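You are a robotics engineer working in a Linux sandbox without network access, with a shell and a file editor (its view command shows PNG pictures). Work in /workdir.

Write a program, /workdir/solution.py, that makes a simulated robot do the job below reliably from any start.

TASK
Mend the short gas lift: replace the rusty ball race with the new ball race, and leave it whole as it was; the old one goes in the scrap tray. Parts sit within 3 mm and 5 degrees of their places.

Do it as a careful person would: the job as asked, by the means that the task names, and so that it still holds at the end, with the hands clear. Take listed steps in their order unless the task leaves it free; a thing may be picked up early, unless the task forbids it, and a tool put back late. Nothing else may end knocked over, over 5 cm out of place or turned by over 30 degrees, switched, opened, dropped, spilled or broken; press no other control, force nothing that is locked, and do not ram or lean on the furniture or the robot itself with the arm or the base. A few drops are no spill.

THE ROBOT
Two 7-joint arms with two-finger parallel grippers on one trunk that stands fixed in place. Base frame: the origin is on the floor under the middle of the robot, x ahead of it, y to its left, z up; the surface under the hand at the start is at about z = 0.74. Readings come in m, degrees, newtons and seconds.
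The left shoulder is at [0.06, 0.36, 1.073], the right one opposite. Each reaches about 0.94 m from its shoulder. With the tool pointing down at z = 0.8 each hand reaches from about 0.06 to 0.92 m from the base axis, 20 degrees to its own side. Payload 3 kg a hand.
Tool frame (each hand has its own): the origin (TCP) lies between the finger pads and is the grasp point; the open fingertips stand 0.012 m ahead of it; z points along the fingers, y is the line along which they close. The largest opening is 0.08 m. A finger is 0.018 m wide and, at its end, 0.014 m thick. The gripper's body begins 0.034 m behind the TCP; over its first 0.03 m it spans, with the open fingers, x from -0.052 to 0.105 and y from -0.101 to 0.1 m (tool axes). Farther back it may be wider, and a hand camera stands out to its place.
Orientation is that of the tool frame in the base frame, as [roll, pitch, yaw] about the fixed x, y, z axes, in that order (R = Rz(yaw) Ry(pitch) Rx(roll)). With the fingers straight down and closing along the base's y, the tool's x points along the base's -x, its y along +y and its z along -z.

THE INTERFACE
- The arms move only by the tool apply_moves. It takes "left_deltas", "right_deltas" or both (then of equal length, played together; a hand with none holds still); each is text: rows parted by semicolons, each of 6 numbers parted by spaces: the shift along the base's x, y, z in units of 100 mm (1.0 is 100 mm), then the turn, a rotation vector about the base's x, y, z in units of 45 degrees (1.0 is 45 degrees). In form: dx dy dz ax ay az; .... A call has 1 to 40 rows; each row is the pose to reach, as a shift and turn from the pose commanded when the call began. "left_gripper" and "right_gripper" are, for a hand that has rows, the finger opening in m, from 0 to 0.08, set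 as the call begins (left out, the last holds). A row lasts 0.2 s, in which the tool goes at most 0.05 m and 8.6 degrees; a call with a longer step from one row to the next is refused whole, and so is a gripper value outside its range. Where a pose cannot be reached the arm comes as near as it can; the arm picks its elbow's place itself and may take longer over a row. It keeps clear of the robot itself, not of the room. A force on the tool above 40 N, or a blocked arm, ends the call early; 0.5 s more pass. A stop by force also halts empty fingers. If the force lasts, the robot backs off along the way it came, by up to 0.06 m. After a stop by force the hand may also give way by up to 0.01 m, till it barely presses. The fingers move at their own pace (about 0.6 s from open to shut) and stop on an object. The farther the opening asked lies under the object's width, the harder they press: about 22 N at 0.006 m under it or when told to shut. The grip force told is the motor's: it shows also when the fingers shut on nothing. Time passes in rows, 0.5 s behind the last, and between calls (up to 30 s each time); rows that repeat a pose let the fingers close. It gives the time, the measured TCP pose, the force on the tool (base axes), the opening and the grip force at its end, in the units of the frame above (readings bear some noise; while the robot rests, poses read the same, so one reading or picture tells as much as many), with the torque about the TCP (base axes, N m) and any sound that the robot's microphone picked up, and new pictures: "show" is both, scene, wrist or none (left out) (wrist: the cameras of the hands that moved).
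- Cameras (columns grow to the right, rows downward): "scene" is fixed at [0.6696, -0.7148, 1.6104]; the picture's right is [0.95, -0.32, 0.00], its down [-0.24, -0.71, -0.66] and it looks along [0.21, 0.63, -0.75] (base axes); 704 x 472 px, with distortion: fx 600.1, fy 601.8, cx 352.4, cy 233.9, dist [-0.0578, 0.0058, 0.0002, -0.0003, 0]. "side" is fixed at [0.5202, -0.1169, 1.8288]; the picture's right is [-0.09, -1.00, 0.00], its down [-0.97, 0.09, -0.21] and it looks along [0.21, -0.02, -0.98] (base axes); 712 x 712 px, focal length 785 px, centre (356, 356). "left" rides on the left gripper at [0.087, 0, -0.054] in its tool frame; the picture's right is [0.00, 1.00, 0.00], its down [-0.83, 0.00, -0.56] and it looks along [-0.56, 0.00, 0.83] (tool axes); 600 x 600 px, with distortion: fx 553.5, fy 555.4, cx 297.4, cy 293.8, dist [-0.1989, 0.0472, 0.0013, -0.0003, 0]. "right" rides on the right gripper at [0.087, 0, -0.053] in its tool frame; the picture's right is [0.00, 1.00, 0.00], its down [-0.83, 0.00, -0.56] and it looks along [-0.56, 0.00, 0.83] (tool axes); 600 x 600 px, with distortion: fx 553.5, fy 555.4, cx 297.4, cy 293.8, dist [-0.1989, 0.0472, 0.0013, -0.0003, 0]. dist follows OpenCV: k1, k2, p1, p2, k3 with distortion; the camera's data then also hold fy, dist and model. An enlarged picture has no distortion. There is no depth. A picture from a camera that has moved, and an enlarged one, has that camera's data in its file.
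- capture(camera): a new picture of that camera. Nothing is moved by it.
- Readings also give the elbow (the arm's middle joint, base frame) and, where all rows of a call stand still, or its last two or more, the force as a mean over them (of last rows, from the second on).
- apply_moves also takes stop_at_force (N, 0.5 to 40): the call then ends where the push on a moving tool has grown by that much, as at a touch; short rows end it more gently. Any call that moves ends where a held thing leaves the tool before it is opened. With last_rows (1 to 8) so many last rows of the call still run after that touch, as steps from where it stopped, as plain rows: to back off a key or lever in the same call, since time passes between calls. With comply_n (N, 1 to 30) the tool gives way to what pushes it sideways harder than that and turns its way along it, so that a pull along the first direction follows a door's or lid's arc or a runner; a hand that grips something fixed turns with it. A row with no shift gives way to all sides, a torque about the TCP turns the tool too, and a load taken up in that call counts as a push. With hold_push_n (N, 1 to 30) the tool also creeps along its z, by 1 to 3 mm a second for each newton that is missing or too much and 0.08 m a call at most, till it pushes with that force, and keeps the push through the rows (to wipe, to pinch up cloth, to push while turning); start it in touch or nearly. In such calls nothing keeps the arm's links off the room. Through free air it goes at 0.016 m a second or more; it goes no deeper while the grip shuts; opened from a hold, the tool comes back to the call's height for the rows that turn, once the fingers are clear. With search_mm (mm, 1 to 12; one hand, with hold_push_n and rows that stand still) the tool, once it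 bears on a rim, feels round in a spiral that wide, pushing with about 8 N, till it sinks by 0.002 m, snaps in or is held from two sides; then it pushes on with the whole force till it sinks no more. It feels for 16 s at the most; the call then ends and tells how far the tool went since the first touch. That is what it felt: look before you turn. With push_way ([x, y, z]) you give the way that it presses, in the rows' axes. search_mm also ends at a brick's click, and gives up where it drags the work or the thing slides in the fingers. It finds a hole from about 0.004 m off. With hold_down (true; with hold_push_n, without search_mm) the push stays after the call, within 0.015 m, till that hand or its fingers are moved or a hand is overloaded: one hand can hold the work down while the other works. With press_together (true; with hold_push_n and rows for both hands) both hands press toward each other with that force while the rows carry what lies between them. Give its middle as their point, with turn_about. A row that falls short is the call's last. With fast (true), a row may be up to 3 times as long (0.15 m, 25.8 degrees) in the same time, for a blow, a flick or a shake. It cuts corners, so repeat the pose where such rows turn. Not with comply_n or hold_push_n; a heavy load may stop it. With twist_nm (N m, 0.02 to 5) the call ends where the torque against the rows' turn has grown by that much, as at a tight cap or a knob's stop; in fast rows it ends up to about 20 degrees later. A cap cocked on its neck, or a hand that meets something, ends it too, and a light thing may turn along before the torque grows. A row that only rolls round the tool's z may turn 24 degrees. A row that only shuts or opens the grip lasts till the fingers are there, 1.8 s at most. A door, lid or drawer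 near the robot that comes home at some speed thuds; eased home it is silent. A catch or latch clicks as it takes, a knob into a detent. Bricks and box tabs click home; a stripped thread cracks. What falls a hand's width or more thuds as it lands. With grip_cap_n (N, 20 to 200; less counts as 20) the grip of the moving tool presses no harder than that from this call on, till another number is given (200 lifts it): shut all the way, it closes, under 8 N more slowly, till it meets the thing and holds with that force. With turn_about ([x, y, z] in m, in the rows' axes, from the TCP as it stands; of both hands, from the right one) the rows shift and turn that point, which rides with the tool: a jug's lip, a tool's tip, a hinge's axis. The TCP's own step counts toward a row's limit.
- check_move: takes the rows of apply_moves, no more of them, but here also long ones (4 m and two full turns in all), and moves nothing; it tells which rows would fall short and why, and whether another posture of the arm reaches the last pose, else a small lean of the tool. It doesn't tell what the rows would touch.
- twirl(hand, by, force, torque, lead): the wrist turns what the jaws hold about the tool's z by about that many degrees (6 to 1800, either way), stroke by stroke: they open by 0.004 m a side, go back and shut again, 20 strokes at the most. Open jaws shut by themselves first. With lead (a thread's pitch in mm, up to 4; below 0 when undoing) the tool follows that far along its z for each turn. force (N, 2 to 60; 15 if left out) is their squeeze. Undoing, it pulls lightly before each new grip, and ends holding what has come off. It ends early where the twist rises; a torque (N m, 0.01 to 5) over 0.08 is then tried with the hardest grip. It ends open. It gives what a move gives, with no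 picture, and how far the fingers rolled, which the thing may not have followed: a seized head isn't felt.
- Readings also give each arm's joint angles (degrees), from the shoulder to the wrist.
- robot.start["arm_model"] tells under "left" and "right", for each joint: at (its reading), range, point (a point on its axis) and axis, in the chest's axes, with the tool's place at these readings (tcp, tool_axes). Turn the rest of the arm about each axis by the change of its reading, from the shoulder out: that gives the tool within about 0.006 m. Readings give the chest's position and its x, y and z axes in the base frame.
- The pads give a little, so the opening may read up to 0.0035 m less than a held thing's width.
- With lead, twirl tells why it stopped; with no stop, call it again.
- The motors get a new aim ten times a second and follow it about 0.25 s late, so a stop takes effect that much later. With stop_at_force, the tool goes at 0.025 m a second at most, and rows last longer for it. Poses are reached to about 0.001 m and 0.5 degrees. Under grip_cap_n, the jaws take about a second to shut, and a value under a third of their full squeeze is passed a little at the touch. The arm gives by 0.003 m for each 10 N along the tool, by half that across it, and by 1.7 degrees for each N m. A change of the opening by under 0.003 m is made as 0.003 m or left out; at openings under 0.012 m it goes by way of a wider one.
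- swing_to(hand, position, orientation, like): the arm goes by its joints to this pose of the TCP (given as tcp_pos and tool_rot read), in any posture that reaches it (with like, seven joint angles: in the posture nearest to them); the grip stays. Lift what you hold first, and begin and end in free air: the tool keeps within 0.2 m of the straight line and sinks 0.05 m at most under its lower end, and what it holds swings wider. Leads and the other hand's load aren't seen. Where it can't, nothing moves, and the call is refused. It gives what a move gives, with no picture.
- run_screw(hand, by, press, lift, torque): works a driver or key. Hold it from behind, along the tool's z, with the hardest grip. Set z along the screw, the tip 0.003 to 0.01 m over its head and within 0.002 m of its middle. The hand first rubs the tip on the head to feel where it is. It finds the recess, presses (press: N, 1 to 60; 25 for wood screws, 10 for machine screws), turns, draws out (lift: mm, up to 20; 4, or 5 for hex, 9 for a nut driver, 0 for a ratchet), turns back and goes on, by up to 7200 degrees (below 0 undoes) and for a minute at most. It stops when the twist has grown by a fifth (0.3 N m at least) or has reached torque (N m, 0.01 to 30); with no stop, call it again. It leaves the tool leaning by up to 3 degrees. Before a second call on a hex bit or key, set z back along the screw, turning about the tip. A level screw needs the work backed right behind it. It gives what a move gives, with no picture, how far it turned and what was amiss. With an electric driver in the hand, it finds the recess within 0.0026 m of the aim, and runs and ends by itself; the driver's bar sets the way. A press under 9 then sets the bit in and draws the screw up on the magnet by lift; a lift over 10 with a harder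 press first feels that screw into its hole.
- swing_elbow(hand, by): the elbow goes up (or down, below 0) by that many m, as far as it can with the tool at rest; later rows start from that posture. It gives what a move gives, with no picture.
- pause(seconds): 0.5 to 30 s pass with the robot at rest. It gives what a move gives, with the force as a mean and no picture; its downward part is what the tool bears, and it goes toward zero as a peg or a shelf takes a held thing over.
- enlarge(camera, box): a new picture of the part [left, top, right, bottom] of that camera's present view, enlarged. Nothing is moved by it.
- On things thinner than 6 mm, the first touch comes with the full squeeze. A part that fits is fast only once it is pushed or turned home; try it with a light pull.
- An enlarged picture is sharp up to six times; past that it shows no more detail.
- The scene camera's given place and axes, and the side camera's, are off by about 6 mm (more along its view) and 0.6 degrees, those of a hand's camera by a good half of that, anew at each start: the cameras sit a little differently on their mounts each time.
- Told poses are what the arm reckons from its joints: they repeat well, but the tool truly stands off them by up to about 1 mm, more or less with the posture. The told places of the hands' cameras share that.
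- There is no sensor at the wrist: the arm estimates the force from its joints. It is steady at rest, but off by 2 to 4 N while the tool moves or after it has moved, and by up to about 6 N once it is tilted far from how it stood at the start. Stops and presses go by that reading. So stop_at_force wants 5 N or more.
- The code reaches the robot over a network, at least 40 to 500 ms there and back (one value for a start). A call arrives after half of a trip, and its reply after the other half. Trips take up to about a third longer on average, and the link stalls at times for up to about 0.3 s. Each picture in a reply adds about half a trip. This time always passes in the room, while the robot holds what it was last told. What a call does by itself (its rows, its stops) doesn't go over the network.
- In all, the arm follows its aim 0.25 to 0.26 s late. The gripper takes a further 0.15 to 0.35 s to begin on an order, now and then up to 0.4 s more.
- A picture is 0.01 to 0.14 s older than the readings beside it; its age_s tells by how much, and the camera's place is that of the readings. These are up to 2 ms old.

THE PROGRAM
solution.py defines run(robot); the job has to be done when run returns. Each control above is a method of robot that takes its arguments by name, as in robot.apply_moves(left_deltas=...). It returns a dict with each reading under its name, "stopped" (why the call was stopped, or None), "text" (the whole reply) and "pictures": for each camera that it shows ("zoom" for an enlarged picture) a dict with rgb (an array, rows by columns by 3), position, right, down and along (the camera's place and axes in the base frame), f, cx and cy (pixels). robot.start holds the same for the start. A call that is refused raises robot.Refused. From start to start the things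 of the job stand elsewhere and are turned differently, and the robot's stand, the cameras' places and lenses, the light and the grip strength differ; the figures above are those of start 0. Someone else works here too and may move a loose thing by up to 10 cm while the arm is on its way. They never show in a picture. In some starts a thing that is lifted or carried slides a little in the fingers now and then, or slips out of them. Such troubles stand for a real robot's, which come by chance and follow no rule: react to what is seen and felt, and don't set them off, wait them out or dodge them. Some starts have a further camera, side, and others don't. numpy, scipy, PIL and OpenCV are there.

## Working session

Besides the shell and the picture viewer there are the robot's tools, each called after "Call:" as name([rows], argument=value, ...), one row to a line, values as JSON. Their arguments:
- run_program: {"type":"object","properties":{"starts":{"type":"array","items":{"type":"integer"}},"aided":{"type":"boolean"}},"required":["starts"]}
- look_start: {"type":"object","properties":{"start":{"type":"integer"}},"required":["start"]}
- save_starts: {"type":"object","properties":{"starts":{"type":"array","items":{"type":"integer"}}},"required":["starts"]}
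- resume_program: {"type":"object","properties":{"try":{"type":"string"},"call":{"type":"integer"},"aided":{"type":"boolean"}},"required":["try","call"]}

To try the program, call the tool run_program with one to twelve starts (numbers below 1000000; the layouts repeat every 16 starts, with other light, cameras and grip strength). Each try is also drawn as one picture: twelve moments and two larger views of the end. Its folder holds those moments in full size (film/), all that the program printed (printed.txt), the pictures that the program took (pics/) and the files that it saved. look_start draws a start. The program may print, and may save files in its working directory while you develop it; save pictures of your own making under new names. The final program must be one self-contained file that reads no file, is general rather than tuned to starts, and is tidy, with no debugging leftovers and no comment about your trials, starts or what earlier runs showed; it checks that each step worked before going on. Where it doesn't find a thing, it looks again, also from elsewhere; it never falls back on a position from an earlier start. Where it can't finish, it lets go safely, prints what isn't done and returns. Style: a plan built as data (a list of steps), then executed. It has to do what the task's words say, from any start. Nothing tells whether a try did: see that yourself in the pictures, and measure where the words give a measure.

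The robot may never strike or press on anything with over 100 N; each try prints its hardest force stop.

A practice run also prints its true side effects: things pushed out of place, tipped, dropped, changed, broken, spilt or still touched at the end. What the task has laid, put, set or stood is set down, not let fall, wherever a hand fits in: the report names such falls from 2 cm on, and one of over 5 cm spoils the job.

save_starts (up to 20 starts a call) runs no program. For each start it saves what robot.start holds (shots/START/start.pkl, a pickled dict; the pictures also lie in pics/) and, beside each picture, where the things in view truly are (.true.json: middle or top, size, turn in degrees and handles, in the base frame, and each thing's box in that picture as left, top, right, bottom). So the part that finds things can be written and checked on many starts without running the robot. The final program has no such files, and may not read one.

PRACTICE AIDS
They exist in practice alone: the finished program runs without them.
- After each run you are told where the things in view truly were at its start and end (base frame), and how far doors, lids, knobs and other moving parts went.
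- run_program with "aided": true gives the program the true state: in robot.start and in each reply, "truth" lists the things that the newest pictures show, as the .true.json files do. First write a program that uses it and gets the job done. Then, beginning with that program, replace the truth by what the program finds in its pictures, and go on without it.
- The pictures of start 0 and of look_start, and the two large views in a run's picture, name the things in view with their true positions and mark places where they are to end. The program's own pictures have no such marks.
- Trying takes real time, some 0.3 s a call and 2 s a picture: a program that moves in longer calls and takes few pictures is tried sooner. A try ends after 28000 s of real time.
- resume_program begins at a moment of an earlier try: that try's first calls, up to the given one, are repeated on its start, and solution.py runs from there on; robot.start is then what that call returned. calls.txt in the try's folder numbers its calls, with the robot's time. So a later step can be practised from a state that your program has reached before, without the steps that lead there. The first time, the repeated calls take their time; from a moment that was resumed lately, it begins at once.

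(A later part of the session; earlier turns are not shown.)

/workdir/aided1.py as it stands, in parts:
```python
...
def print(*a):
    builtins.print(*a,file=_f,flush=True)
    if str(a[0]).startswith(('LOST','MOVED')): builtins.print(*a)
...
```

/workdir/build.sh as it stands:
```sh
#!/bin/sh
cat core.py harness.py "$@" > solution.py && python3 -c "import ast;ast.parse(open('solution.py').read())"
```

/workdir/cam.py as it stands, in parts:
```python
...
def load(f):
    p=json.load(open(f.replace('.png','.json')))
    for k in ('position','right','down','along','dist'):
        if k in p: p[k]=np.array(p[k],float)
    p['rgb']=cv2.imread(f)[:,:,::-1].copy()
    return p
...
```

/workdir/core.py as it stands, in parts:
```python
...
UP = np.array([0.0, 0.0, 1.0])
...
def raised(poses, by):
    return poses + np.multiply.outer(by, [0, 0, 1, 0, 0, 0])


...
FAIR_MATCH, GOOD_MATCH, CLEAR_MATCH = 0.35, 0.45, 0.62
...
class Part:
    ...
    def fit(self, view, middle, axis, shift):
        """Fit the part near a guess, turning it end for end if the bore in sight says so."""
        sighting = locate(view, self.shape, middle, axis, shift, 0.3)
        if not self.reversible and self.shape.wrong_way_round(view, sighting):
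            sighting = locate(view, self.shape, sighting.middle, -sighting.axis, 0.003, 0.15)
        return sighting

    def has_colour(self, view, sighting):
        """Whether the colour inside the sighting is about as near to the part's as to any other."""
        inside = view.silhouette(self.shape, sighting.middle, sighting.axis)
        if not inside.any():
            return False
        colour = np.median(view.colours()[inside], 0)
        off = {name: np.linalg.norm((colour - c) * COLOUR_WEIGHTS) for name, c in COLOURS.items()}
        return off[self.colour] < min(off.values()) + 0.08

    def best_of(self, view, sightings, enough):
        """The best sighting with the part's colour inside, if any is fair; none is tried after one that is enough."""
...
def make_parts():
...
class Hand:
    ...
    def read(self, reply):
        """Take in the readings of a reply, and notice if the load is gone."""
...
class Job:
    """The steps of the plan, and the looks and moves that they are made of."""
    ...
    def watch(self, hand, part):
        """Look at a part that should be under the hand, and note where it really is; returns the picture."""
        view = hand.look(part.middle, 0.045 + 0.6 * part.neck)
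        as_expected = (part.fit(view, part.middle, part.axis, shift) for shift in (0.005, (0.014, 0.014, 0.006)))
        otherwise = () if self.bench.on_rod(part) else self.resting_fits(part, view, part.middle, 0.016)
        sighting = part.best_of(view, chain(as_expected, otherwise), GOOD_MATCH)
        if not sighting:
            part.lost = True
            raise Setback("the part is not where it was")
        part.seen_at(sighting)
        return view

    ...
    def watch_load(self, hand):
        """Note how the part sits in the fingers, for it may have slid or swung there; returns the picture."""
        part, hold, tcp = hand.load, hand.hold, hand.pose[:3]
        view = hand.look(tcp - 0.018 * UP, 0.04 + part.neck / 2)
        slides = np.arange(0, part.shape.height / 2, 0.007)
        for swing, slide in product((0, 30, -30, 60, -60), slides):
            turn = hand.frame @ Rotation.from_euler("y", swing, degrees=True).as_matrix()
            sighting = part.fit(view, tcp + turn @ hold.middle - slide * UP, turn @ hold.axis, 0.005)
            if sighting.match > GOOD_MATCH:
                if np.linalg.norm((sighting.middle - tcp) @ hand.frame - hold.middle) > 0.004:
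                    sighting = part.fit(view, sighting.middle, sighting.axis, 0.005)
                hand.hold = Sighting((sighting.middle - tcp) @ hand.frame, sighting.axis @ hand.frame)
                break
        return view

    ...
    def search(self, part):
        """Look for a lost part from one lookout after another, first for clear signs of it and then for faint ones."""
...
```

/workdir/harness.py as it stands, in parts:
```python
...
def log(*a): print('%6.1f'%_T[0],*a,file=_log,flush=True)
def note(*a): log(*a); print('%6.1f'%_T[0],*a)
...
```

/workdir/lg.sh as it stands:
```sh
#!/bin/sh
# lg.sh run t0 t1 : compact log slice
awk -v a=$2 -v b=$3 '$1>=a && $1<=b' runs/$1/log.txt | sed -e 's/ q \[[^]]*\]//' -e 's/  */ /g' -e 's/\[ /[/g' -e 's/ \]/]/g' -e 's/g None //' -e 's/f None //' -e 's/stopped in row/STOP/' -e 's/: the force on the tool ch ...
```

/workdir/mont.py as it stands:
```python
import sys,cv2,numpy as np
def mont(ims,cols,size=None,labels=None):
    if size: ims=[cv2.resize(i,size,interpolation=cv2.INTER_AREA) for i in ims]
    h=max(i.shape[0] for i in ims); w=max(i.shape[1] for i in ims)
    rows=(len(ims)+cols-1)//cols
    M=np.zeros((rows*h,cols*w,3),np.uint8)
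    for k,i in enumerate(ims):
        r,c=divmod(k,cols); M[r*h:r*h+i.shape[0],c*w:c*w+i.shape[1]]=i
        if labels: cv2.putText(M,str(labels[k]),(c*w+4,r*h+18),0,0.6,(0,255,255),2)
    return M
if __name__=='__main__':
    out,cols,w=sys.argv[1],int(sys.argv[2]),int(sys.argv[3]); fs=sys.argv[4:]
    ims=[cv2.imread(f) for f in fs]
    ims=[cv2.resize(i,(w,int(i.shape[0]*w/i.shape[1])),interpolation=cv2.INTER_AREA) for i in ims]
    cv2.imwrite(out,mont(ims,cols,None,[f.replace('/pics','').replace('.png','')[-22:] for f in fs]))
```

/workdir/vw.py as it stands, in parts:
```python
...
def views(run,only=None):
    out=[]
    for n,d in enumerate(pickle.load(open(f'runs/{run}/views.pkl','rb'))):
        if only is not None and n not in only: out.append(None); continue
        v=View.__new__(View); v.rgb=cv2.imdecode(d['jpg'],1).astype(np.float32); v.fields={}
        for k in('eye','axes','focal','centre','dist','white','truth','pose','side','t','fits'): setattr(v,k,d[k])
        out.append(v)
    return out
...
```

```bash
cd /workdir && cat fuzz2.py; ./lg.sh 020_start264 40 60 160 | grep -v "fit v\|suspect"; ./lg.sh 020_start268 40 60 160 | grep -v "fit v\|suspect"; grep -h "DROP\|LAND" runs/017_*/log.txt | cut -c1-150 | head -70
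```

```text
# ================= dev only: drop experiment along several ways =================
import os
_n=int(os.getcwd().split('start')[-1]); _rng=np.random.default_rng(_n)
_BAYS=[(.023,-.29),(-.02,.12),(.13,.11),(-.04,-.13),(.11,-.06)]
_state={'armed':False,'bay':None}
_cb=Bench.choose_bays
def _choose(b,p):
    _cb(b,p)
    if p is b.parts['cap'] and _state['bay'] is not None: p.bays=[b.lift+[*_state['bay'],0]]*1+p.bays[:0]+([] if _state['armed'] or not b.bad_spots else p.bays)
Bench.choose_bays=_choose
_travel=Job.travel
def _drop_travel(j,hand,goal,opening=None):
    b=j.bench
    if not (hand.load and _state['armed']) or alike(hand.pose,goal): return _travel(j,hand,goal,opening)
    _state['armed']=False; part=hand.load
    for other in j.hands:
        if other is not hand and not alike(other.pose,other.rest): other.follow(*b.way(other,other.rest))
    a,line,g=b.way(hand,goal); pts=np.vstack([hand.pose,a,line,g]); st=np.abs(np.diff(pts,axis=0))
    clock=np.r_[0,np.cumsum(np.max([np.hypot(st[:,0],st[:,1])/CARRYING[0],st[:,2]/CARRYING[1],st[:,3:].sum(1)/7],0)+1e-9)]
    T=np.linspace(0,clock[-1],400); P=np.transpose([np.interp(T,clock,c) for c in pts.T])
    ok=np.flatnonzero((P[:,2]>b.table+0.08)&(apart(P,b.lift)>0.012)); k=_rng.choice(ok); expo=len(ok)/400*clock[-1]*0.2
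    wob=np.r_[0,0,0,0,_rng.normal()*2.5,_rng.normal()*2.5]
    hand.follow(np.vstack([P[:k:10],P[k]+wob]),pace=CARRYING)
    hand.load=None; nxt=P[min(k+int(400/clock[-1]*2),399)]+wob
    note('DROP',_state['bay'],_state['dir'],'expo %.1f'%expo,(P[k,:3]-b.lift).round(3),'lift',b.lift[:2].round(3))
    hand.follow(nxt,pace=CARRYING,opening=2*part.shape.radius+0.012); hand.nudge(0.04); hand.load=part; hand.grip(0)
Job.travel=_drop_travel
def _arm(j,bay,d): _state.update(armed=True,bay=bay,dir=d)
def _calm(j):
    _state['armed']=False; p=j.bench.parts['cap']; spot=j.bench.lift+[*_state['bay'],0]
    if not j.bench.on_rod(p) and apart(p.middle,spot)>0.02 and _state['dir']=='out':
        j.bench.choose_bays(p); h=j.take(p,'bay'); j.put(h,'bay')
PLAN=PLAN[:1]
for _k in range(7):
    _b=_BAYS[(_n+_k)%5]
    PLAN+=[('a',_arm,_b,'out'),('out',Job.bring,'cap','bay'),('c',_calm),('a',_arm,_b,'in'),('in',Job.bring,'cap','rod')]
 41.9 l n 14 g 0.039999999999999994 [0.7159 0.0763 0.9661] [180. -0. 180.] F [0.6, 0.2, 0.8] w 0.04 
 41.9 plan cap bay left [0.7156 0.0753 0.9256 0. 0. 0.] 0.0s
 45.5 l n 12 f 7 [0.7161 0.0749 0.9259] [180. -0. 180.] F [0.1, -0.6, 1.1] w 0.04 
 46.8 l n 1 g 0.0 [0.7162 0.0752 0.926] [180. 0. -180.] F [1.0, 0.8, 1.0] w 0.0211 
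 47.8 l n 2 [0.7162 0.0751 0.926] [180. 0. -180.] F [1.1, 0.9, 1.1] w 0.0211 
 51.3 l n 14 [0.7157 0.0754 0.9521] [180. 0. -180.] F [0.1, -0.6, 1.1] w 0.0211 pop 
 51.3 PUT cap bay bay [0.688 0.204 0.74]
 54.8 l n 18 [0.6894 0.1993 0.8946] [-180. -0. 166.] F [-1.0, 0.2, 1.9] w 0.0 STOP 12 (left hand): the held thing left the tool; the commanded pose is now the t
 54.8 SETBACK the part slipped out of the fingers
 56.0 l n 1 g 0.01 [0.6894 0.1992 0.8946] [-180. -0. 166.] F [-0.9, -0.6, 1.6] w 0.01 thud, thud 
 57.5 l n 4 [0.6895 0.1999 0.9344] [-180. -0. 166.] F [-0.5, -0.5, 0.7] w 0.01 
 57.5 SEARCH cap [0.6894 0.1993 0.8946]
 42.1 l n 12 f 7 [0.6644 -0.0251 0.9262] [-180. 0. -180.] F [2.4, 0.4, 0.7] w 0.04 
 44.0 l n 1 g 0.0 [0.6644 -0.0251 0.9261] [-180. 0. -180.] F [2.4, 0.1, 0.7] w 0.0213 
 45.0 l n 2 [0.6644 -0.0251 0.9261] [-180. 0. -180.] F [2.3, -0.3, 0.6] w 0.0213 
 48.2 l n 13 [0.6647 -0.0248 0.952] [-180. 0. -180.] F [1.0, 1.8, -2.5] w 0.0213 pop 
 48.2 PUT cap bay bay [0.64 0.092 0.74]
 51.4 l n 17 [0.6413 0.0814 0.8898] [180. 0. 152.] F [3.4, 0.1, -1.2] w 0.0 STOP 11 (left hand): the held thing left the tool; the commanded pose is now the thu
 51.4 SETBACK the part slipped out of the fingers
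 52.4 l n 1 g 0.01 [0.6412 0.0815 0.8895] [180. 0. 153.] F [3.4, 0.3, -1.3] w 0.0101 
 53.8 l n 4 [0.6412 0.0813 0.9292] [180. 0. 153.] F [2.3, -1.0, -0.8] w 0.0101 
 53.8 SEARCH cap [0.6413 0.0814 0.8898]
 58.6 l n 8 g 0.08 [0.57 0.1002 1.1005] [180. 0. 180.] F [1.1, -0.7, -1.5] w 0.0801 
 58.6 found cap [0.5524 0.0759 0.746] [0. 0. 1.] 1s
 58.6 ==== STEP bring ('top washer', 'bay')
 58.6 TAKE top washer bay [0.665 -0.0252 0.9086] [0. 0. 1.]
 58.6 plan top washer bay right [0.665 -0.0252 0.9188 0. 0. 0.] 0.0s
  59.1 DROP (-0.02, 0.12) out expo 2.6 [-0.021  0.121  0.107] lift [ 0.666 -0.025]
 189.7 DROP (-0.02, 0.12) in expo 5.6 [-0.023  0.12   0.103] lift [ 0.666 -0.025]
 389.6 DROP (0.13, 0.11) out expo 2.9 [0.106 0.091 0.155] lift [ 0.665 -0.026]
  55.4 DROP (-0.04, -0.13) out expo 2.6 [-0.035 -0.108  0.162] lift [ 0.666 -0.026]
 167.3 DROP (-0.04, -0.13) in expo 6.3 [-0.032 -0.039  0.199] lift [ 0.666 -0.026]
  52.0 DROP (0.11, -0.06) out expo 2.6 [ 0.082 -0.044  0.18 ] lift [0.666 0.075]
  54.5 DROP (0.023, -0.29) out expo 3.0 [ 0.009 -0.119  0.179] lift [ 0.665 -0.024]
 111.0 DROP (0.023, -0.29) in expo 3.1 [ 0.012 -0.166  0.082] lift [ 0.665 -0.024]
 404.3 DROP (-0.02, 0.12) out expo 2.6 [-0.016  0.093  0.179] lift [ 0.665 -0.024]
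  47.8 DROP (-0.02, 0.12) out expo 2.6 [-0.007  0.043  0.209] lift [ 0.665 -0.075]
 122.4 DROP (-0.02, 0.12) in expo 2.4 [-0.01   0.073  0.181] lift [ 0.665 -0.075]
 298.4 DROP (0.13, 0.11) out expo 2.9 [0.119 0.101 0.12 ] lift [ 0.665 -0.075]
 330.0 DROP (0.13, 0.11) in expo 3.1 [0.086 0.077 0.179] lift [ 0.665 -0.075]
  62.5 DROP (-0.04, -0.13) out expo 2.7 [-0.009 -0.027  0.218] lift [0.665 0.025]
 120.0 DROP (-0.04, -0.13) in expo 2.1 [-0.034 -0.109  0.1  ] lift [0.665 0.025]
 378.9 DROP (0.11, -0.06) out expo 2.7 [ 0.031 -0.017  0.216] lift [0.664 0.026]
  47.8 DROP (0.11, -0.06) out expo 2.7 [ 0.055 -0.03   0.142] lift [ 0.665 -0.125]
 137.5 DROP (0.11, -0.06) in expo 2.7 [ 0.038 -0.021  0.21 ] lift [ 0.665 -0.125]
  56.2 DROP (0.023, -0.29) out expo 3.0 [ 0.011 -0.134  0.176] lift [ 0.666 -0.075]
 135.8 DROP (0.023, -0.29) in expo 3.1 [ 0.006 -0.103  0.178] lift [ 0.666 -0.075]
  56.3 DROP (-0.02, 0.12) out expo 2.6 [-0.016  0.09   0.179] lift [ 0.666 -0.025]
 297.9 DROP (-0.02, 0.12) in expo 2.3 [-0.006  0.035  0.218] lift [ 0.666 -0.025]
 384.5 DROP (0.13, 0.11) out expo 2.9 [0.095 0.081 0.172] lift [ 0.665 -0.026]
  60.5 DROP (0.13, 0.11) out expo 2.9 [0.109 0.093 0.144] lift [0.665 0.024]
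  51.0 DROP (-0.04, -0.13) out expo 2.6 [-0.033 -0.105  0.168] lift [ 0.666 -0.026]
  83.6 DROP (-0.04, -0.13) in expo 3.1 [-0.051 -0.118  0.171] lift [ 0.666 -0.026]
  55.4 DROP (0.11, -0.06) out expo 2.3 [ 0.098 -0.054  0.119] lift [ 0.665 -0.024]
 151.3 DROP (0.11, -0.06) in expo 5.7 [ 0.095 -0.06   0.088] lift [ 0.665 -0.024]
```

```bash
cd /workdir && cat > t24.py <<'E'
import glob,re,numpy as np
np.set_printoptions(suppress=True,precision=3)
import sys
rows=[]
for f in sorted(glob.glob('runs/%s_*/log.txt'%sys.argv[1])):
    L=open(f).read().split('\n')
    for i,l in enumerate(L):
        m=re.search(r'DROP (\(.*?\)) (\w+) expo \S+ \[(.*?)\] lift \[(.*?)\]',l)
        if not m: continue
        p=np.array(m.group(3).split(),float); lift=np.array(m.group(4).split(),float); res='?'
        for k in L[i+1:]:
            if 'DROP' in k: break
            q=re.search(r'found cap \[(.*?)\] \[(.*?)\]',k)
            if q:
                e=np.array(q.group(1).split(),float); a=np.array(q.group(2).split(),float); d=e[:2]-lift-p[:2]
                res='end %s d %s r %.2f %s'%(e,d,np.hypot(*d),'lying' if abs(a[2])<.5 else 'up' if a[2]>0 else 'down'); break
            if 'STUCK' in k: res='LOST'; break
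        rows.append((m.group(1),m.group(2),p,f.split('/')[1][4:],res))
for r in sorted(rows,key=lambda r:r[0]): print(*r)
E
python3 t24.py 017; grep -h "STUCK" runs/017_*/log.txt | sort | cut -c1-90
```

```text
(-0.02, 0.12) out [-0.021  0.121  0.107] start226 end [0.674 0.094 0.747] d [ 0.029 -0.002] r 0.03 down
(-0.02, 0.12) in [-0.023  0.12   0.103] start226 end [ 0.592 -0.021  0.748] d [-0.051 -0.116] r 0.13 lying
(-0.02, 0.12) out [-0.016  0.093  0.179] start230 LOST
(-0.02, 0.12) out [-0.007  0.043  0.209] start231 end [0.857 0.246 0.749] d [0.199 0.278] r 0.34 lying
(-0.02, 0.12) in [-0.01   0.073  0.181] start231 end [0.665 0.31  0.748] d [0.01  0.312] r 0.31 lying
(-0.02, 0.12) out [-0.016  0.09   0.179] start236 end [0.748 0.203 0.752] d [0.098 0.138] r 0.17 up
(-0.02, 0.12) in [-0.006  0.035  0.218] start236 end [0.885 0.134 0.752] d [0.225 0.124] r 0.26 lying
(-0.04, -0.13) out [-0.035 -0.108  0.162] start228 end [ 0.69  -0.173  0.755] d [ 0.059 -0.039] r 0.07 down
(-0.04, -0.13) in [-0.032 -0.039  0.199] start228 end [ 0.624 -0.105  0.748] d [-0.01 -0.04] r 0.04 lying
(-0.04, -0.13) out [-0.009 -0.027  0.218] start233 end [ 0.554 -0.043  0.746] d [-0.102 -0.041] r 0.11 up
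(-0.04, -0.13) in [-0.034 -0.109  0.1  ] start233 end [ 0.684 -0.051  0.746] d [0.053 0.033] r 0.06 lying
(-0.04, -0.13) out [-0.033 -0.105  0.168] start238 end [ 0.612 -0.141  0.749] d [-0.021 -0.01 ] r 0.02 down
(-0.04, -0.13) in [-0.051 -0.118  0.171] start238 LOST
(0.023, -0.29) out [ 0.009 -0.119  0.179] start230 end [ 0.685 -0.166  0.755] d [ 0.011 -0.023] r 0.03 up
(0.023, -0.29) in [ 0.012 -0.166  0.082] start230 end [ 0.696 -0.192  0.756] d [ 0.019 -0.002] r 0.02 down
(0.023, -0.29) out [ 0.011 -0.134  0.176] start235 end [ 0.723 -0.132  0.75 ] d [0.046 0.077] r 0.09 lying
(0.023, -0.29) in [ 0.006 -0.103  0.178] start235 end [ 0.906 -0.141  0.747] d [0.234 0.037] r 0.24 lying
(0.11, -0.06) out [ 0.082 -0.044  0.18 ] start229 end [0.737 0.081 0.745] d [-0.011  0.05 ] r 0.05 up
(0.11, -0.06) out [ 0.031 -0.017  0.216] start233 end [ 0.901 -0.115  0.753] d [ 0.206 -0.124] r 0.24 lying
(0.11, -0.06) out [ 0.055 -0.03   0.142] start234 end [ 0.77  -0.282  0.758] d [ 0.05  -0.127] r 0.14 lying
(0.11, -0.06) in [ 0.038 -0.021  0.21 ] start234 end [ 0.84  -0.212  0.75 ] d [ 0.137 -0.066] r 0.15 lying
(0.11, -0.06) out [ 0.098 -0.054  0.119] start239 end [ 0.649 -0.121  0.748] d [-0.114 -0.043] r 0.12 down
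(0.11, -0.06) in [ 0.095 -0.06   0.088] start239 end [ 0.91  -0.035  0.745] d [0.15  0.049] r 0.16 down
(0.13, 0.11) out [0.106 0.091 0.155] start226 end [0.753 0.079 0.748] d [-0.018  0.014] r 0.02 lying
(0.13, 0.11) out [0.119 0.101 0.12 ] start231 end [0.782 0.029 0.748] d [-0.002  0.003] r 0.00 up
(0.13, 0.11) in [0.086 0.077 0.179] start231 LOST
(0.13, 0.11) out [0.095 0.081 0.172] start236 end [0.574 0.035 0.748] d [-0.186 -0.02 ] r 0.19 down
(0.13, 0.11) out [0.109 0.093 0.144] start237 end [0.983 0.168 0.742] d [0.209 0.051] r 0.22 down
  74.3 STUCK no hand can get at the part
 145.8 STUCK no hand can get at the part
 164.5 STUCK no hand can get at the part
 290.2 STUCK the part lay where it could not be grasped
 313.9 STUCK the part is nowhere to be seen
 484.1 STUCK the part is nowhere to be seen
 552.0 STUCK the part is not where it was
 557.8 STUCK the part is nowhere to be seen
 633.5 STUCK the part is nowhere to be seen
 950.0 STUCK the part is not in its place
```

```bash
cd /workdir && ./lg.sh 020_start265 221 305 150 | grep -v "suspect" | awk '!/fit v/ || /m 0\.[3-9]/' | awk '{k=$1 $3; if(/fit v/){c[k]++; if(c[k]>2) next} print}' | head -60
```

```text
 222.6 l n 9 g 0.08 [0.5701 0.1003 1.1004] [-180. 0. 180.] F [-1.0, 2.1, -2.9] w 0.0797 
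 222.6 fit v29 RACE [0.707 0.1537 0.7455] [0. 0. 1.] m 0.77 d [2.6 4.1 -4.5] col [0.39 -0.32 -0.73] 0.5s
 222.6 found rusty race [0.707 0.1537 0.7455] [0. 0. 1.] 1s
 222.6 TAKE rusty race tray [0.707 0.1537 0.7455] [0. 0. 1.]
 222.6 plan rusty race tray left [0.707 0.1537 0.7558 -90. 0. 0.] 0.1s
 230.1 l n 20 g 0.0366 [0.7079 0.1535 0.796] [180. -0. 90.] F [1.8, 0.5, -2.0] w 0.0365 
 230.1 fit v30 RACE [0.7053 0.1549 0.7446] [0. 0. 1.] m 0.33 d [-1.7 1.1 -1.] col [0.86 -0.19 -1.15] 0.4s
 230.1 fit v30 RACE [0.7053 0.1549 0.7446] [0. 0. 1.] m 0.33 d [-1.7 1.2 -0.9] col [0.86 -0.19 -1.15] 0.4s
 230.1 SETBACK the part is not where it was
 238.8 l n 1 g 0.0465 [0.7077 0.1538 0.7956] [180. -0. 90.] F [1.6, 0.8, -2.9] w 0.0466 
 240.5 l n 4 [0.707 0.1537 0.8354] [180. -0. 90.] F [-0.7, 3.8, -1.4] w 0.0466 
 240.5 SEARCH rusty race [0.707 0.1537 0.7455]
 247.9 l n 18 g 0.08 [0.5696 0.0997 1.1003] [180. 0. -180.] F [0.0, 1.6, -2.2] w 0.08 
 247.9 fit v32 RACE [0.7069 0.1534 0.7463] [0. 0. 1.] m 0.79 d [2.6 3.8 -3.7] col [0.39 -0.32 -0.63] 0.4s
 247.9 found rusty race [0.7069 0.1534 0.7463] [0. 0. 1.] 1s
 247.9 TAKE rusty race tray [0.7069 0.1534 0.7463] [0. 0. 1.]
 247.9 plan rusty race tray left [0.7069 0.1534 0.7576 -90. -10. 0.] 0.1s
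 255.7 l n 22 g 0.0366 [0.7073 0.1536 0.7977] [180. -10. 90.] F [1.0, 0.5, -2.6] w 0.0366 
 255.7 fit v33 RACE [0.7053 0.1552 0.745] [0. 0. 1.] m 0.48 d [-1.6 1.8 -1.3] col [0.4 -0.23 -0.92] 0.4s
 255.7 plan rusty race tray left [0.7053 0.1552 0.7564 75. -10. 0.] 0.2s
 265.1 l n 36 g 0.0366 [0.7058 0.1552 0.796] [-180. -10. -105.] F [-2.8, 0.8, -2.9] w 0.0366 
 265.1 fit v34 RACE [0.7067 0.155 0.7444] [0. 0. 1.] m 0.79 d [1.5 -0.2 -0.6] col [0.38 -0.32 -0.73] 0.4s
 265.1 plan rusty race tray left [0.7067 0.155 0.7557 75. -10. 0.] 0.1s
 269.6 l n 12 f 7 [0.7071 0.1548 0.7619] [180. -10. -105.] F [0.0, -1.3, -1.9] w 0.0366 STOP 12 (left hand) touch
 270.7 l n 1 [0.7063 0.1552 0.7623] [-180. -10. -105.] F [-0.6, -1.7, -1.5] w 0.0366 
 270.7 SETBACK a finger met something
 272.2 l n 1 g 0.0466 [0.7061 0.1551 0.7625] [-180. -10. -105.] F [-0.2, -2.0, -1.8] w 0.0466 
 273.9 l n 4 [0.7059 0.1554 0.8023] [-180. -10. -105.] F [1.0, 1.0, -2.2] w 0.0466 
 273.9 TAKE rusty race tray [0.7067 0.155 0.7444] [0. 0. 1.]
 273.9 plan rusty race tray left [0.7067 0.155 0.7557 -105. 10. 0.] 0.1s
 283.2 l n 40 g 0.0366 [0.7077 0.1547 0.8227] [180. 10. 75.] F [0.3, 2.0, -1.7] w 0.0366 
 284.3 l n 1 g 0.0366 [0.7066 0.1549 0.7954] [180. 10. 75.] F [-0.2, 1.5, -2.8] w 0.0366 
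 284.3 fit v35 RACE [0.7022 0.1511 0.7495] [-0. -0.69 0.72] m 0.55 d [-8.3 -17.5 -8.5] col [0.38 -0.25 -0.55] 0.4s
 284.3 fit v35 RACE [0.717 0.1513 0.749] [0.1 -0.7 0.71] m 0.34 d [6.5 -17.3 -9.1] col [0.36 -0.07 -0.54] 0.5s
 284.3 SETBACK the part is not where it was
 293.8 l n 1 g 0.0466 [0.7065 0.1551 0.7952] [180. 10. 75.] F [-1.1, 1.7, -3.1] w 0.0466 
 295.5 l n 4 [0.7056 0.155 0.8352] [180. 10. 75.] F [-1.7, -0.4, -3.2] w 0.0466 
 295.5 SEARCH rusty race [0.7067 0.155 0.7444]
 303.8 l n 22 g 0.08 [0.5709 0.1003 1.1004] [-180. -0. 180.] F [1.3, 2.2, -2.1] w 0.0795 
 303.8 fit v37 RACE [0.707 0.1537 0.746] [0. 0. 1.] m 0.79 d [2.6 4.1 -4.] col [0.39 -0.33 -0.65] 0.5s
 303.8 found rusty race [0.707 0.1537 0.746] [0. 0. 1.] 1s
 303.8 TAKE rusty race tray [0.707 0.1537 0.746] [0. 0. 1.]
 303.8 DRAG rusty race [0.707 0.1537 0.746] [0. 0. 1.]
```

```bash
cd /workdir && cat > fuzz3.py <<'E'

# ================= dev only: the tube sits lower in the fingers than believed =================
import os
_n=int(os.getcwd().split('start')[-1]); _blind=[0]
_approach=Job.approach
def _appr(j,part,place):
    c=_approach(j,part,place)
    if c and part.neck and part.axis[2]>0.99:
        d=(0.008,0.011,0.013)[_n%3]; _blind[0]=2 if _n%2==0 else 0; note('FUZZ higher by',d,'blind',_blind[0])
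        return c[0],raised(c[1],d),c[2]
    return c
Job.approach=_appr
_wl=Job.watch_load
def _watch_load(j,hand):
    hold=hand.hold; v=_wl(j,hand)
    if _blind[0] and hand.load.neck: _blind[0]-=1; hand.hold=hold
    elif hand.load.neck: note('hold moved',((hand.hold.middle-hold.middle)*1000).round(1))
    return v
Job.watch_load=_watch_load
E
./build.sh fuzz3.py
```

```text
(no output)
```

Call:
run_program(starts=[0,1,2,4])

```text
start 0: the program ran to its end; ended at 381 s after 197 calls; force stops 0; side effects: none; picture: runs/021_start0/film.png
truly, at the start (base frame, m): ball race middle [0.882, -0.292, 0.752], turned 151.0 degrees; outer tube middle [0.665, -0.125, 0.852], turned -90.0 degrees; thrust washer middle [0.665, -0.125, 0.908], turned -90.0 degrees; retaining cap middle [0.665, -0.125, 0.92], turned -90.0 degrees; scrap tray top [0.725, 0.075, 0.744], turned -90.0 degrees
truly, at the end (base frame, m): ball race middle [0.665, -0.126, 0.89], turned 156.0 degrees; outer tube middle [0.665, -0.125, 0.852], turned -75.0 degrees; thrust washer middle [0.665, -0.125, 0.908], turned -159.0 degrees; retaining cap middle [0.665, -0.125, 0.92], turned -30.0 degrees; rusty ball race middle [0.724, 0.074, 0.748], turned -90.0 degrees; scrap tray top [0.725, 0.075, 0.744], turned -90.0 degrees
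  89.2 FUZZ higher by 0.008 blind 2
 111.6 hold moved [-0.1  0.1  7.6]
 113.9 hold moved [ 0.5 -0.2 -0. ]
 228.4 SETBACK the part is not where it was
 244.9 found upper washer [ 0.8185 -0.5657  0.7423] [0. 0. 1.] 1s
 279.3 FUZZ higher by 0.008 blind 2
 377.3 found rusty race [0.7238 0.0738 0.7475] [0. 0. 1.] 1s
The gas lift is whole again with the new race; the rusty one is in the scrap tray.
 381.0 end cpu 43

start 1: the program ran to its end; ended at 379 s after 192 calls; force stops 0; side effects: none; picture: runs/021_start1/film.png
truly, at the start (base frame, m): ball race middle [0.796, -0.126, 0.752], turned 69.0 degrees; outer tube middle [0.665, 0.025, 0.852], turned -90.0 degrees; thrust washer middle [0.665, 0.025, 0.908], turned -90.0 degrees; retaining cap middle [0.665, 0.025, 0.92], turned -90.0 degrees; scrap tray top [0.772, 0.065, 0.744], turned 98.0 degrees
truly, at the end (base frame, m): ball race middle [0.665, 0.025, 0.89], turned 71.0 degrees; outer tube middle [0.665, 0.025, 0.852], turned -91.0 degrees; thrust washer middle [0.665, 0.025, 0.908], turned -90.0 degrees; retaining cap middle [0.665, 0.025, 0.92], turned -90.0 degrees; rusty ball race middle [0.77, 0.084, 0.748], turned -172.0 degrees; scrap tray top [0.772, 0.065, 0.744], turned 98.0 degrees
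  95.3 FUZZ higher by 0.011 blind 0
 106.4 hold moved [-0.6 -0.1 11.3]
 113.1 hold moved [-0.1 -0.  -0.2]
 267.1 FUZZ higher by 0.011 blind 0
 274.6 hold moved [ 0.6 -0.4 10.4]
 281.4 hold moved [ 0.2  0.4 -0.1]
 375.7 found rusty race [0.7696 0.0844 0.7464] [0. 0. 1.] 1s
The gas lift is whole again with the new race; the rusty one is in the scrap tray.
 379.3 end cpu 35

start 2: the program ran to its end; ended at 397 s after 200 calls; force stops 0; side effects: none; picture: runs/021_start2/film.png
truly, at the start (base frame, m): ball race middle [0.874, -0.193, 0.752], turned -25.0 degrees; outer tube middle [0.665, -0.025, 0.852], turned -90.0 degrees; thrust washer middle [0.665, -0.025, 0.908], turned -90.0 degrees; retaining cap middle [0.665, -0.025, 0.92], turned -90.0 degrees; scrap tray top [0.725, 0.175, 0.744], turned -90.0 degrees
truly, at the end (base frame, m): ball race middle [0.665, -0.025, 0.89], turned -69.0 degrees; outer tube middle [0.664, -0.025, 0.852], turned -107.0 degrees; thrust washer middle [0.665, -0.025, 0.908], turned -83.0 degrees; retaining cap middle [0.665, -0.025, 0.92], turned -45.0 degrees; rusty ball race middle [0.724, 0.176, 0.748], turned -89.0 degrees; scrap tray top [0.725, 0.175, 0.744], turned -90.0 degrees
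  95.6 FUZZ higher by 0.013 blind 2
 118.5 hold moved [ 0.6 -0.3 11.7]
 122.1 hold moved [0.2 0.2 0.6]
 267.7 FUZZ higher by 0.013 blind 2
 301.6 hold moved [ 0.9 -0.  12.5]
 305.0 hold moved [ 0.1 -0.1 -0. ]
 392.6 found rusty race [0.7255 0.1774 0.7479] [0. 0. 1.] 1s
The gas lift is whole again with the new race; the rusty one is in the scrap tray.
 396.8 end cpu 40

start 4: the program ran to its end; ended at 1268 s after 537 calls; force stops 0; side effects: none; picture: runs/021_start4/film.png
truly, at the start (base frame, m): ball race middle [0.705, -0.14, 0.752], turned 168.0 degrees; outer tube middle [0.665, -0.025, 0.852], turned -90.0 degrees; thrust washer middle [0.665, -0.025, 0.908], turned -90.0 degrees; retaining cap middle [0.665, -0.025, 0.92], turned -90.0 degrees; scrap tray top [0.725, 0.175, 0.744], turned -90.0 degrees; scrap tray middle [0.725, 0.175, 0.753], turned -90.0 degrees
truly, at the end (base frame, m): ball race middle [0.665, -0.025, 0.89], turned 95.0 degrees; outer tube middle [0.665, -0.025, 0.852], turned -74.0 degrees; thrust washer middle [0.665, -0.025, 0.908], turned -90.0 degrees; retaining cap middle [0.665, -0.025, 0.92], turned -120.0 degrees; rusty ball race middle [0.724, 0.175, 0.748], turned -91.0 degrees; scrap tray top [0.725, 0.175, 0.744], turned -90.0 degrees
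 116.8 FUZZ higher by 0.011 blind 2
 142.2 hold moved [ 2.4 -0.  15.8]
 146.4 hold moved [-0.1 -0.5  0.3]
 151.2 hold moved [ 0.4  0.3 -0.2]
 155.2 hold moved [0.  0.4 0.4]
 296.0 SETBACK the part slipped out of the fingers
 305.5 found upper washer [ 0.7709 -0.3956  0.7424] [0. 0. 1.] 1s
 324.6 SETBACK the part slipped out of the fingers
 333.6 found upper washer [ 0.7311 -0.2618  0.7454] [ 0.03 -0.39  0.92] 1s
 351.7 SETBACK the fingers did not close on the part
 377.5 SETBACK a finger met something
 425.9 FUZZ higher by 0.011 blind 2
 485.4 FUZZ higher by 0.011 blind 2
 517.3 FUZZ higher by 0.011 blind 2
 549.5 FUZZ higher by 0.011 blind 2
 578.2 SETBACK the part is not in its place
 581.7 FUZZ higher by 0.011 blind 2
 614.0 FUZZ higher by 0.011 blind 2
 646.0 FUZZ higher by 0.011 blind 2
 677.8 FUZZ higher by 0.011 blind 2
 710.3 SETBACK the part is not in its place
 714.0 FUZZ higher by 0.011 blind 2
 746.0 FUZZ higher by 0.011 blind 2
 778.3 FUZZ higher by 0.011 blind 2
 810.3 FUZZ higher by 0.011 blind 2
 838.8 SETBACK the part is not in its place
 842.5 FUZZ higher by 0.011 blind 2
 875.2 FUZZ higher by 0.011 blind 2
 907.1 FUZZ higher by 0.011 blind 2
 938.6 FUZZ higher by 0.011 blind 2
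 967.4 SETBACK the part is not in its place
 971.1 FUZZ higher by 0.011 blind 2
1003.4 FUZZ higher by 0.011 blind 2
1035.4 FUZZ higher by 0.011 blind 2
1067.5 FUZZ higher by 0.011 blind 2
1096.0 SETBACK the part is not in its place
1099.2 FUZZ higher by 0.011 blind 2
1131.5 FUZZ higher by 0.011 blind 2
1165.8 hold moved [-0.   0.1 10.7]
1169.7 hold moved [-0.2  0.1  1.2]
1262.8 found rusty race [0.7225 0.1753 0.7446] [0. 0. 1.] 1s
The gas lift is whole again with the new race; the rusty one is in the scrap tray.
1267.4 end cpu 174
```

```bash
cd /workdir && ./lg.sh 021_start4 444 520 170 | grep -v "suspect" | head -44
```

```text
 452.9 l n 37 f 10 [0.6655 -0.0242 0.9085] [-180. 21. 165.] F [-2.3, 1.4, 2.9] w 0.0494 STOP 37 (left hand) touch
 452.9 thread True [1.1 0.2 11.8] [-2.3 1.4 2.9]
 454.3 l n 1 g 0.0619 [0.6655 -0.0243 0.9085] [180. 20. 165.] F [-2.7, 2.2, 3.7] w 0.0624 
 455.8 l n 3 [0.6653 -0.0239 0.9527] [180. 20. 165.] F [-1.6, 2.3, 1.8] w 0.0624 
 455.8 fit v61 TUBE [0.6721 -0.0241 0.8609] [0.39 0.04 0.92] m 0.45 d [6.5 0.2 -2.6] col [0.01 0. -1.] 0.6s
 455.8 fit v61 TUBE [0.6722 -0.0241 0.8608] [0.39 0.04 0.92] m 0.45 d [6.6 0.2 -2.7] col [0.01 0. -1.] 0.5s
 455.8 TAKE tube rod [0.6721 -0.0241 0.8609] [0.3903 0.0362 0.92]
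 455.8 plan tube rod right [0.6897 -0.0225 0.9023 5.2961 -5. 0.] 0.1s
 461.7 l n 16 [0.4496 0.3797 1.15] [-180. 0. -180.] F [-2.5, 0.5, 2.1] w 0.0624 
 466.2 r n 15 g 0.0679 [0.69 -0.0227 0.9528] [-180. -5. -175.] F [-0.4, -0.2, 0.6] w 0.0678 
 466.2 fit v62 TUBE [0.6672 -0.024 0.8608] [0.07 -0. 1.] m 0.23 d [-4.9 0.1 -0.] col [0.04 -0.04 -1.39] 0.6s
 466.2 fit v62 TUBE [0.6632 -0.0231 0.8531] [0.02 -0.01 1.] m 0.55 d [-9. 1. -7.8] col [0.04 -0.03 -1.47] 0.6s
 466.2 plan tube rod left [0.6642 -0.0237 0.8981 -0. 0. 0.] 0.1s
 471.8 r n 15 [0.45 -0.38 1.1504] [180. 0. -180.] F [-0.3, -1.9, -1.3] w 0.0678 
 476.4 l n 16 g 0.0679 [0.6642 -0.023 0.9531] [180. 0. 180.] F [-3.9, -0.3, 1.8] w 0.0683 
 476.4 fit v63 TUBE [0.6639 -0.0245 0.8507] [0.01 0. 1.] m 0.72 d [0.7 -1.3 -2.4] col [0.03 -0.03 -1.01] 0.6s
 476.4 plan tube rod right [0.6643 -0.0243 0.8957 0. 0. 0.] 0.1s
 481.6 l n 16 [0.4501 0.3801 1.1501] [180. -0. 180.] F [-3.5, -0.7, 1.7] w 0.0683 
 485.4 r n 14 g 0.0679 [0.6645 -0.0241 0.9521] [180. 0. -180.] F [-0.2, 0.6, -1.7] w 0.0678 
 485.4 fit v64 TUBE [0.6652 -0.0239 0.8516] [0.01 0. 1.] m 0.70 d [1.3 0.5 0.9] col [0.04 -0.06 -1.17] 0.5s
 485.4 plan tube rod right [0.6656 -0.0238 0.8966 0. 0. 0.] 0.1s
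 485.4 FUZZ higher by 0.011 blind 2
 489.9 r n 13 f 7 [0.6649 -0.0235 0.9079] [180. 0. -180.] F [0.3, -0.5, -2.1] w 0.0678 
 491.9 r n 1 g 0.0 [0.665 -0.024 0.9081] [180. 0. -180.] F [0.0, -1.5, -1.8] w 0.0483 
 493.1 r n 2 [0.665 -0.024 0.9081] [180. 0. -180.] F [-0.1, -1.3, -1.8] w 0.0483 
 497.5 r n 18 [0.6656 -0.0235 1.0471] [180. 0. -180.] F [-0.3, -1.4, -5.9] w 0.0483 
 497.5 PUT tube rod bay [0.784 -0.068 0.7397]
 497.5 fit v65 TUBE [0.6641 -0.0241 0.9956] [-0.02 -0. 1.] m 0.35 d [-1.1 -0.7 -6.5] col [0.04 -0.03 -1.16] 0.6s
 497.5 fit v65 TUBE [0.6667 -0.0235 0.9913] [0.01 -0. 1.] m 0.71 d [1.5 -0.1 -3.8] col [0.05 -0.03 -1.19] 0.5s
 497.5 fit v65 TUBE [0.6667 -0.0235 0.9913] [0.01 -0. 1.] m 0.71 d [-0. 0. 0.] col [0.05 -0.03 -1.19] 0.5s
 501.0 r n 3 [0.6647 -0.0241 1.0365] [-180. 0. -180.] F [-0.9, -0.5, -2.0] w 0.0483 
 501.0 fit v66 TUBE [0.6631 -0.0237 0.985] [-0.03 0.01 1.] m 0.33 d [-1.5 0.5 -6.5] col [0.04 -0.03 -1.17] 0.6s
 501.0 fit v66 TUBE [0.6661 -0.0245 0.9806] [0. 0. 1.] m 0.69 d [1.4 -0.3 -3.9] col [0.05 -0.03 -1.19] 0.5s
 501.0 fit v66 TUBE [0.666 -0.0245 0.9806] [0. 0. 1.] m 0.69 d [-0. -0. 0.] col [0.05 -0.03 -1.19] 0.6s
 511.1 r n 37 f 10 [0.6655 -0.0239 0.908] [-180. 0. -180.] F [-2.1, -1.6, -0.2] w 0.0481 STOP 36 (right hand) touch
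 511.1 thread True [0.3 0. 11.4] [-2.1 -1.6 -0.2]
 512.4 r n 1 g 0.0619 [0.6655 -0.0238 0.9081] [-180. 0. -180.] F [-2.0, -0.8, -0.4] w 0.0621 
 513.8 r n 3 [0.6657 -0.0244 0.9518] [-180. 0. -180.] F [-0.7, -0.5, -1.8] w 0.0621 
 513.8 fit v67 TUBE [0.659 -0.0258 0.8566] [0.07 0.03 1.] m 0.41 d [-6.5 -1.8 -6.4] col [0.02 -0.02 -1.11] 0.6s
 513.8 fit v67 TUBE [0.6614 -0.0252 0.8552] [0.04 0.02 1.] m 0.43 d [-4. -1.3 -7.8] col [0.03 -0.03 -1.14] 0.6s
 513.8 TAKE tube rod [0.6614 -0.0252 0.8552] [0.0386 0.019 0.9991]
 513.8 plan tube rod right [0.6632 -0.0244 0.9002 0. 0. 0.] 0.1s
 517.3 r n 1 g 0.0679 [0.6632 -0.0243 0.9531] [180. 0. -180.] F [-0.3, -0.6, -2.7] w 0.068 
 517.3 fit v68 TUBE [0.6658 -0.0239 0.8517] [0. -0. 1.] m 0.72 d [4.4 1.4 -3.5] col [0.04 -0.05 -1.18] 0.6s
```

```bash
cd /workdir && python3 - <<'E'
s=open('core.py').read()
def rep(old,new):
    global s
    assert s.count(old)==1,(old,s.count(old))
    s=s.replace(old,new)
rep('''    def has_colour(self, view, sighting):
''','''    def track(self, view, middle, axis, shift):
        """Like fit, but a fair match at the rim of the range is followed further."""
        sighting = self.fit(view, middle, axis, shift)
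        if sighting.match > FAIR_MATCH and (np.abs(sighting.middle - middle) > shift).any():
            further = self.fit(view, sighting.middle, sighting.axis, 0.005)
            return further if further.match > sighting.match + 0.05 else sighting
        return sighting

    def has_colour(self, view, sighting):
''')
rep('''            sighting = part.fit(view, tcp + turn @ hold.middle - slide * UP, turn @ hold.axis, 0.005)
            if sighting.match > GOOD_MATCH:
                if np.linalg.norm((sighting.middle - tcp) @ hand.frame - hold.middle) > 0.004:
                    sighting = part.fit(view, sighting.middle, sighting.axis, 0.005)
''','''            sighting = part.track(view, tcp + turn @ hold.middle - slide * UP, turn @ hold.axis, 0.005)
            if sighting.match > GOOD_MATCH:
''')
rep('''(part.fit(view, part.middle, part.axis, shift) for shift''','''(part.track(view, part.middle, part.axis, shift) for shift''')
open('core.py','w').write(s)
E
cat > t23.py <<'E'
from vw import *
import glob
P=make_parts()['tube']
V=views('019_start259',range(24,35))
for k in range(25,35):
    v=V[k]; nm,m0,a0,*_=v.fits[0]
    for sl in np.arange(0,0.0527,0.007):
        s=P.track(v,m0-sl*UP,a0,0.005)
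        if s.match>GOOD_MATCH: break
    print(k,sl,'%.2f%s'%(s.match,((s.middle-m0)*1000).round().astype(int)))
ids=[61,67]; V=views('021_start4',ids)
for k in ids:
    v=V[k]; nm,m0,a0,*_=v.fits[0]
    s=P.best_of(v,(P.track(v,m0,a0,sh) for sh in (0.005,(0.014,0.014,0.006))),GOOD_MATCH); print(k,s)
E
python3 t23.py
# how often natural looks end at the rim of the range with a fair match
python3 - <<'E'
import glob,re
n=r=0
for f in sorted(glob.glob('/workdir/runs/01[5689]_*/log.txt')+glob.glob('/workdir/runs/020_*/log.txt')):
    seen=set(); prev=''
    for l in open(f):
        m=re.search(r'fit (v\d+) (\w+) .* m (\S+) d \[(.*?)\]',l)
        if m and m.group(1) not in seen and m.group(2)!='ROD_TIP' and 'suspect' not in prev:
            n+=1; d=[abs(float(x)) for x in m.group(4).split()]
            if float(m.group(3))>0.35 and max(d)>5: r+=1; print(f.split('/')[3],l[:110].strip())
        if m: seen.add(m.group(1))
        prev=l
print(n,r)
E
```

```text
25 0.0 0.74[0 0 0]
26 0.007 0.77[ -1   5 -15]
27 0.007 0.85[  4   3 -14]
28 0.007 0.86[  4   3 -14]
29 0.007 0.79[ -1   4 -14]
30 0.007 0.80[ -1   4 -14]
31 0.007 0.77[ -1   4 -14]
32 0.007 0.78[ -1   4 -15]
33 0.028 0.57[  1   4 -37]
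34 0.028 0.60[  1   4 -37]
61 Sighting(middle=array([ 0.6741, -0.0247,  0.8608]), axis=array([0.4439, 0.0194, 0.8958]), match=0.6607369385884985)
67 Sighting(middle=array([ 0.6655, -0.0237,  0.852 ]), axis=array([0.0047, 0.0005, 1.    ]), match=0.7331975164521486)
016_start219 195.8     fit v32 RACE [ 0.8221 -0.2751  0.7544] [-0.14 -0.25  0.96] m 0.68 d [ 2.1 -5.1  2.4] col [-0.54 -0.
019_start254 210.4     fit v32 RACE [ 0.7732 -0.1951  0.7509] [0. 0. 1.] m 0.75 d [ 5.2  0.9 -1.1] col [-0.5  -0.51 -0.82]
2462 2
```

```bash
cd /workdir && awk 'length>120 {print FNR": "$0}' core.py; grep -n -i "start [0-9]\|trial\|debug\|earlier run\|open(\|pickle\|truth" core.py; cp core.py core_v8.py; cp core.py solution.py; python3 -c "import solution; print(len(solution.PLAN))"
```

```text
13
```

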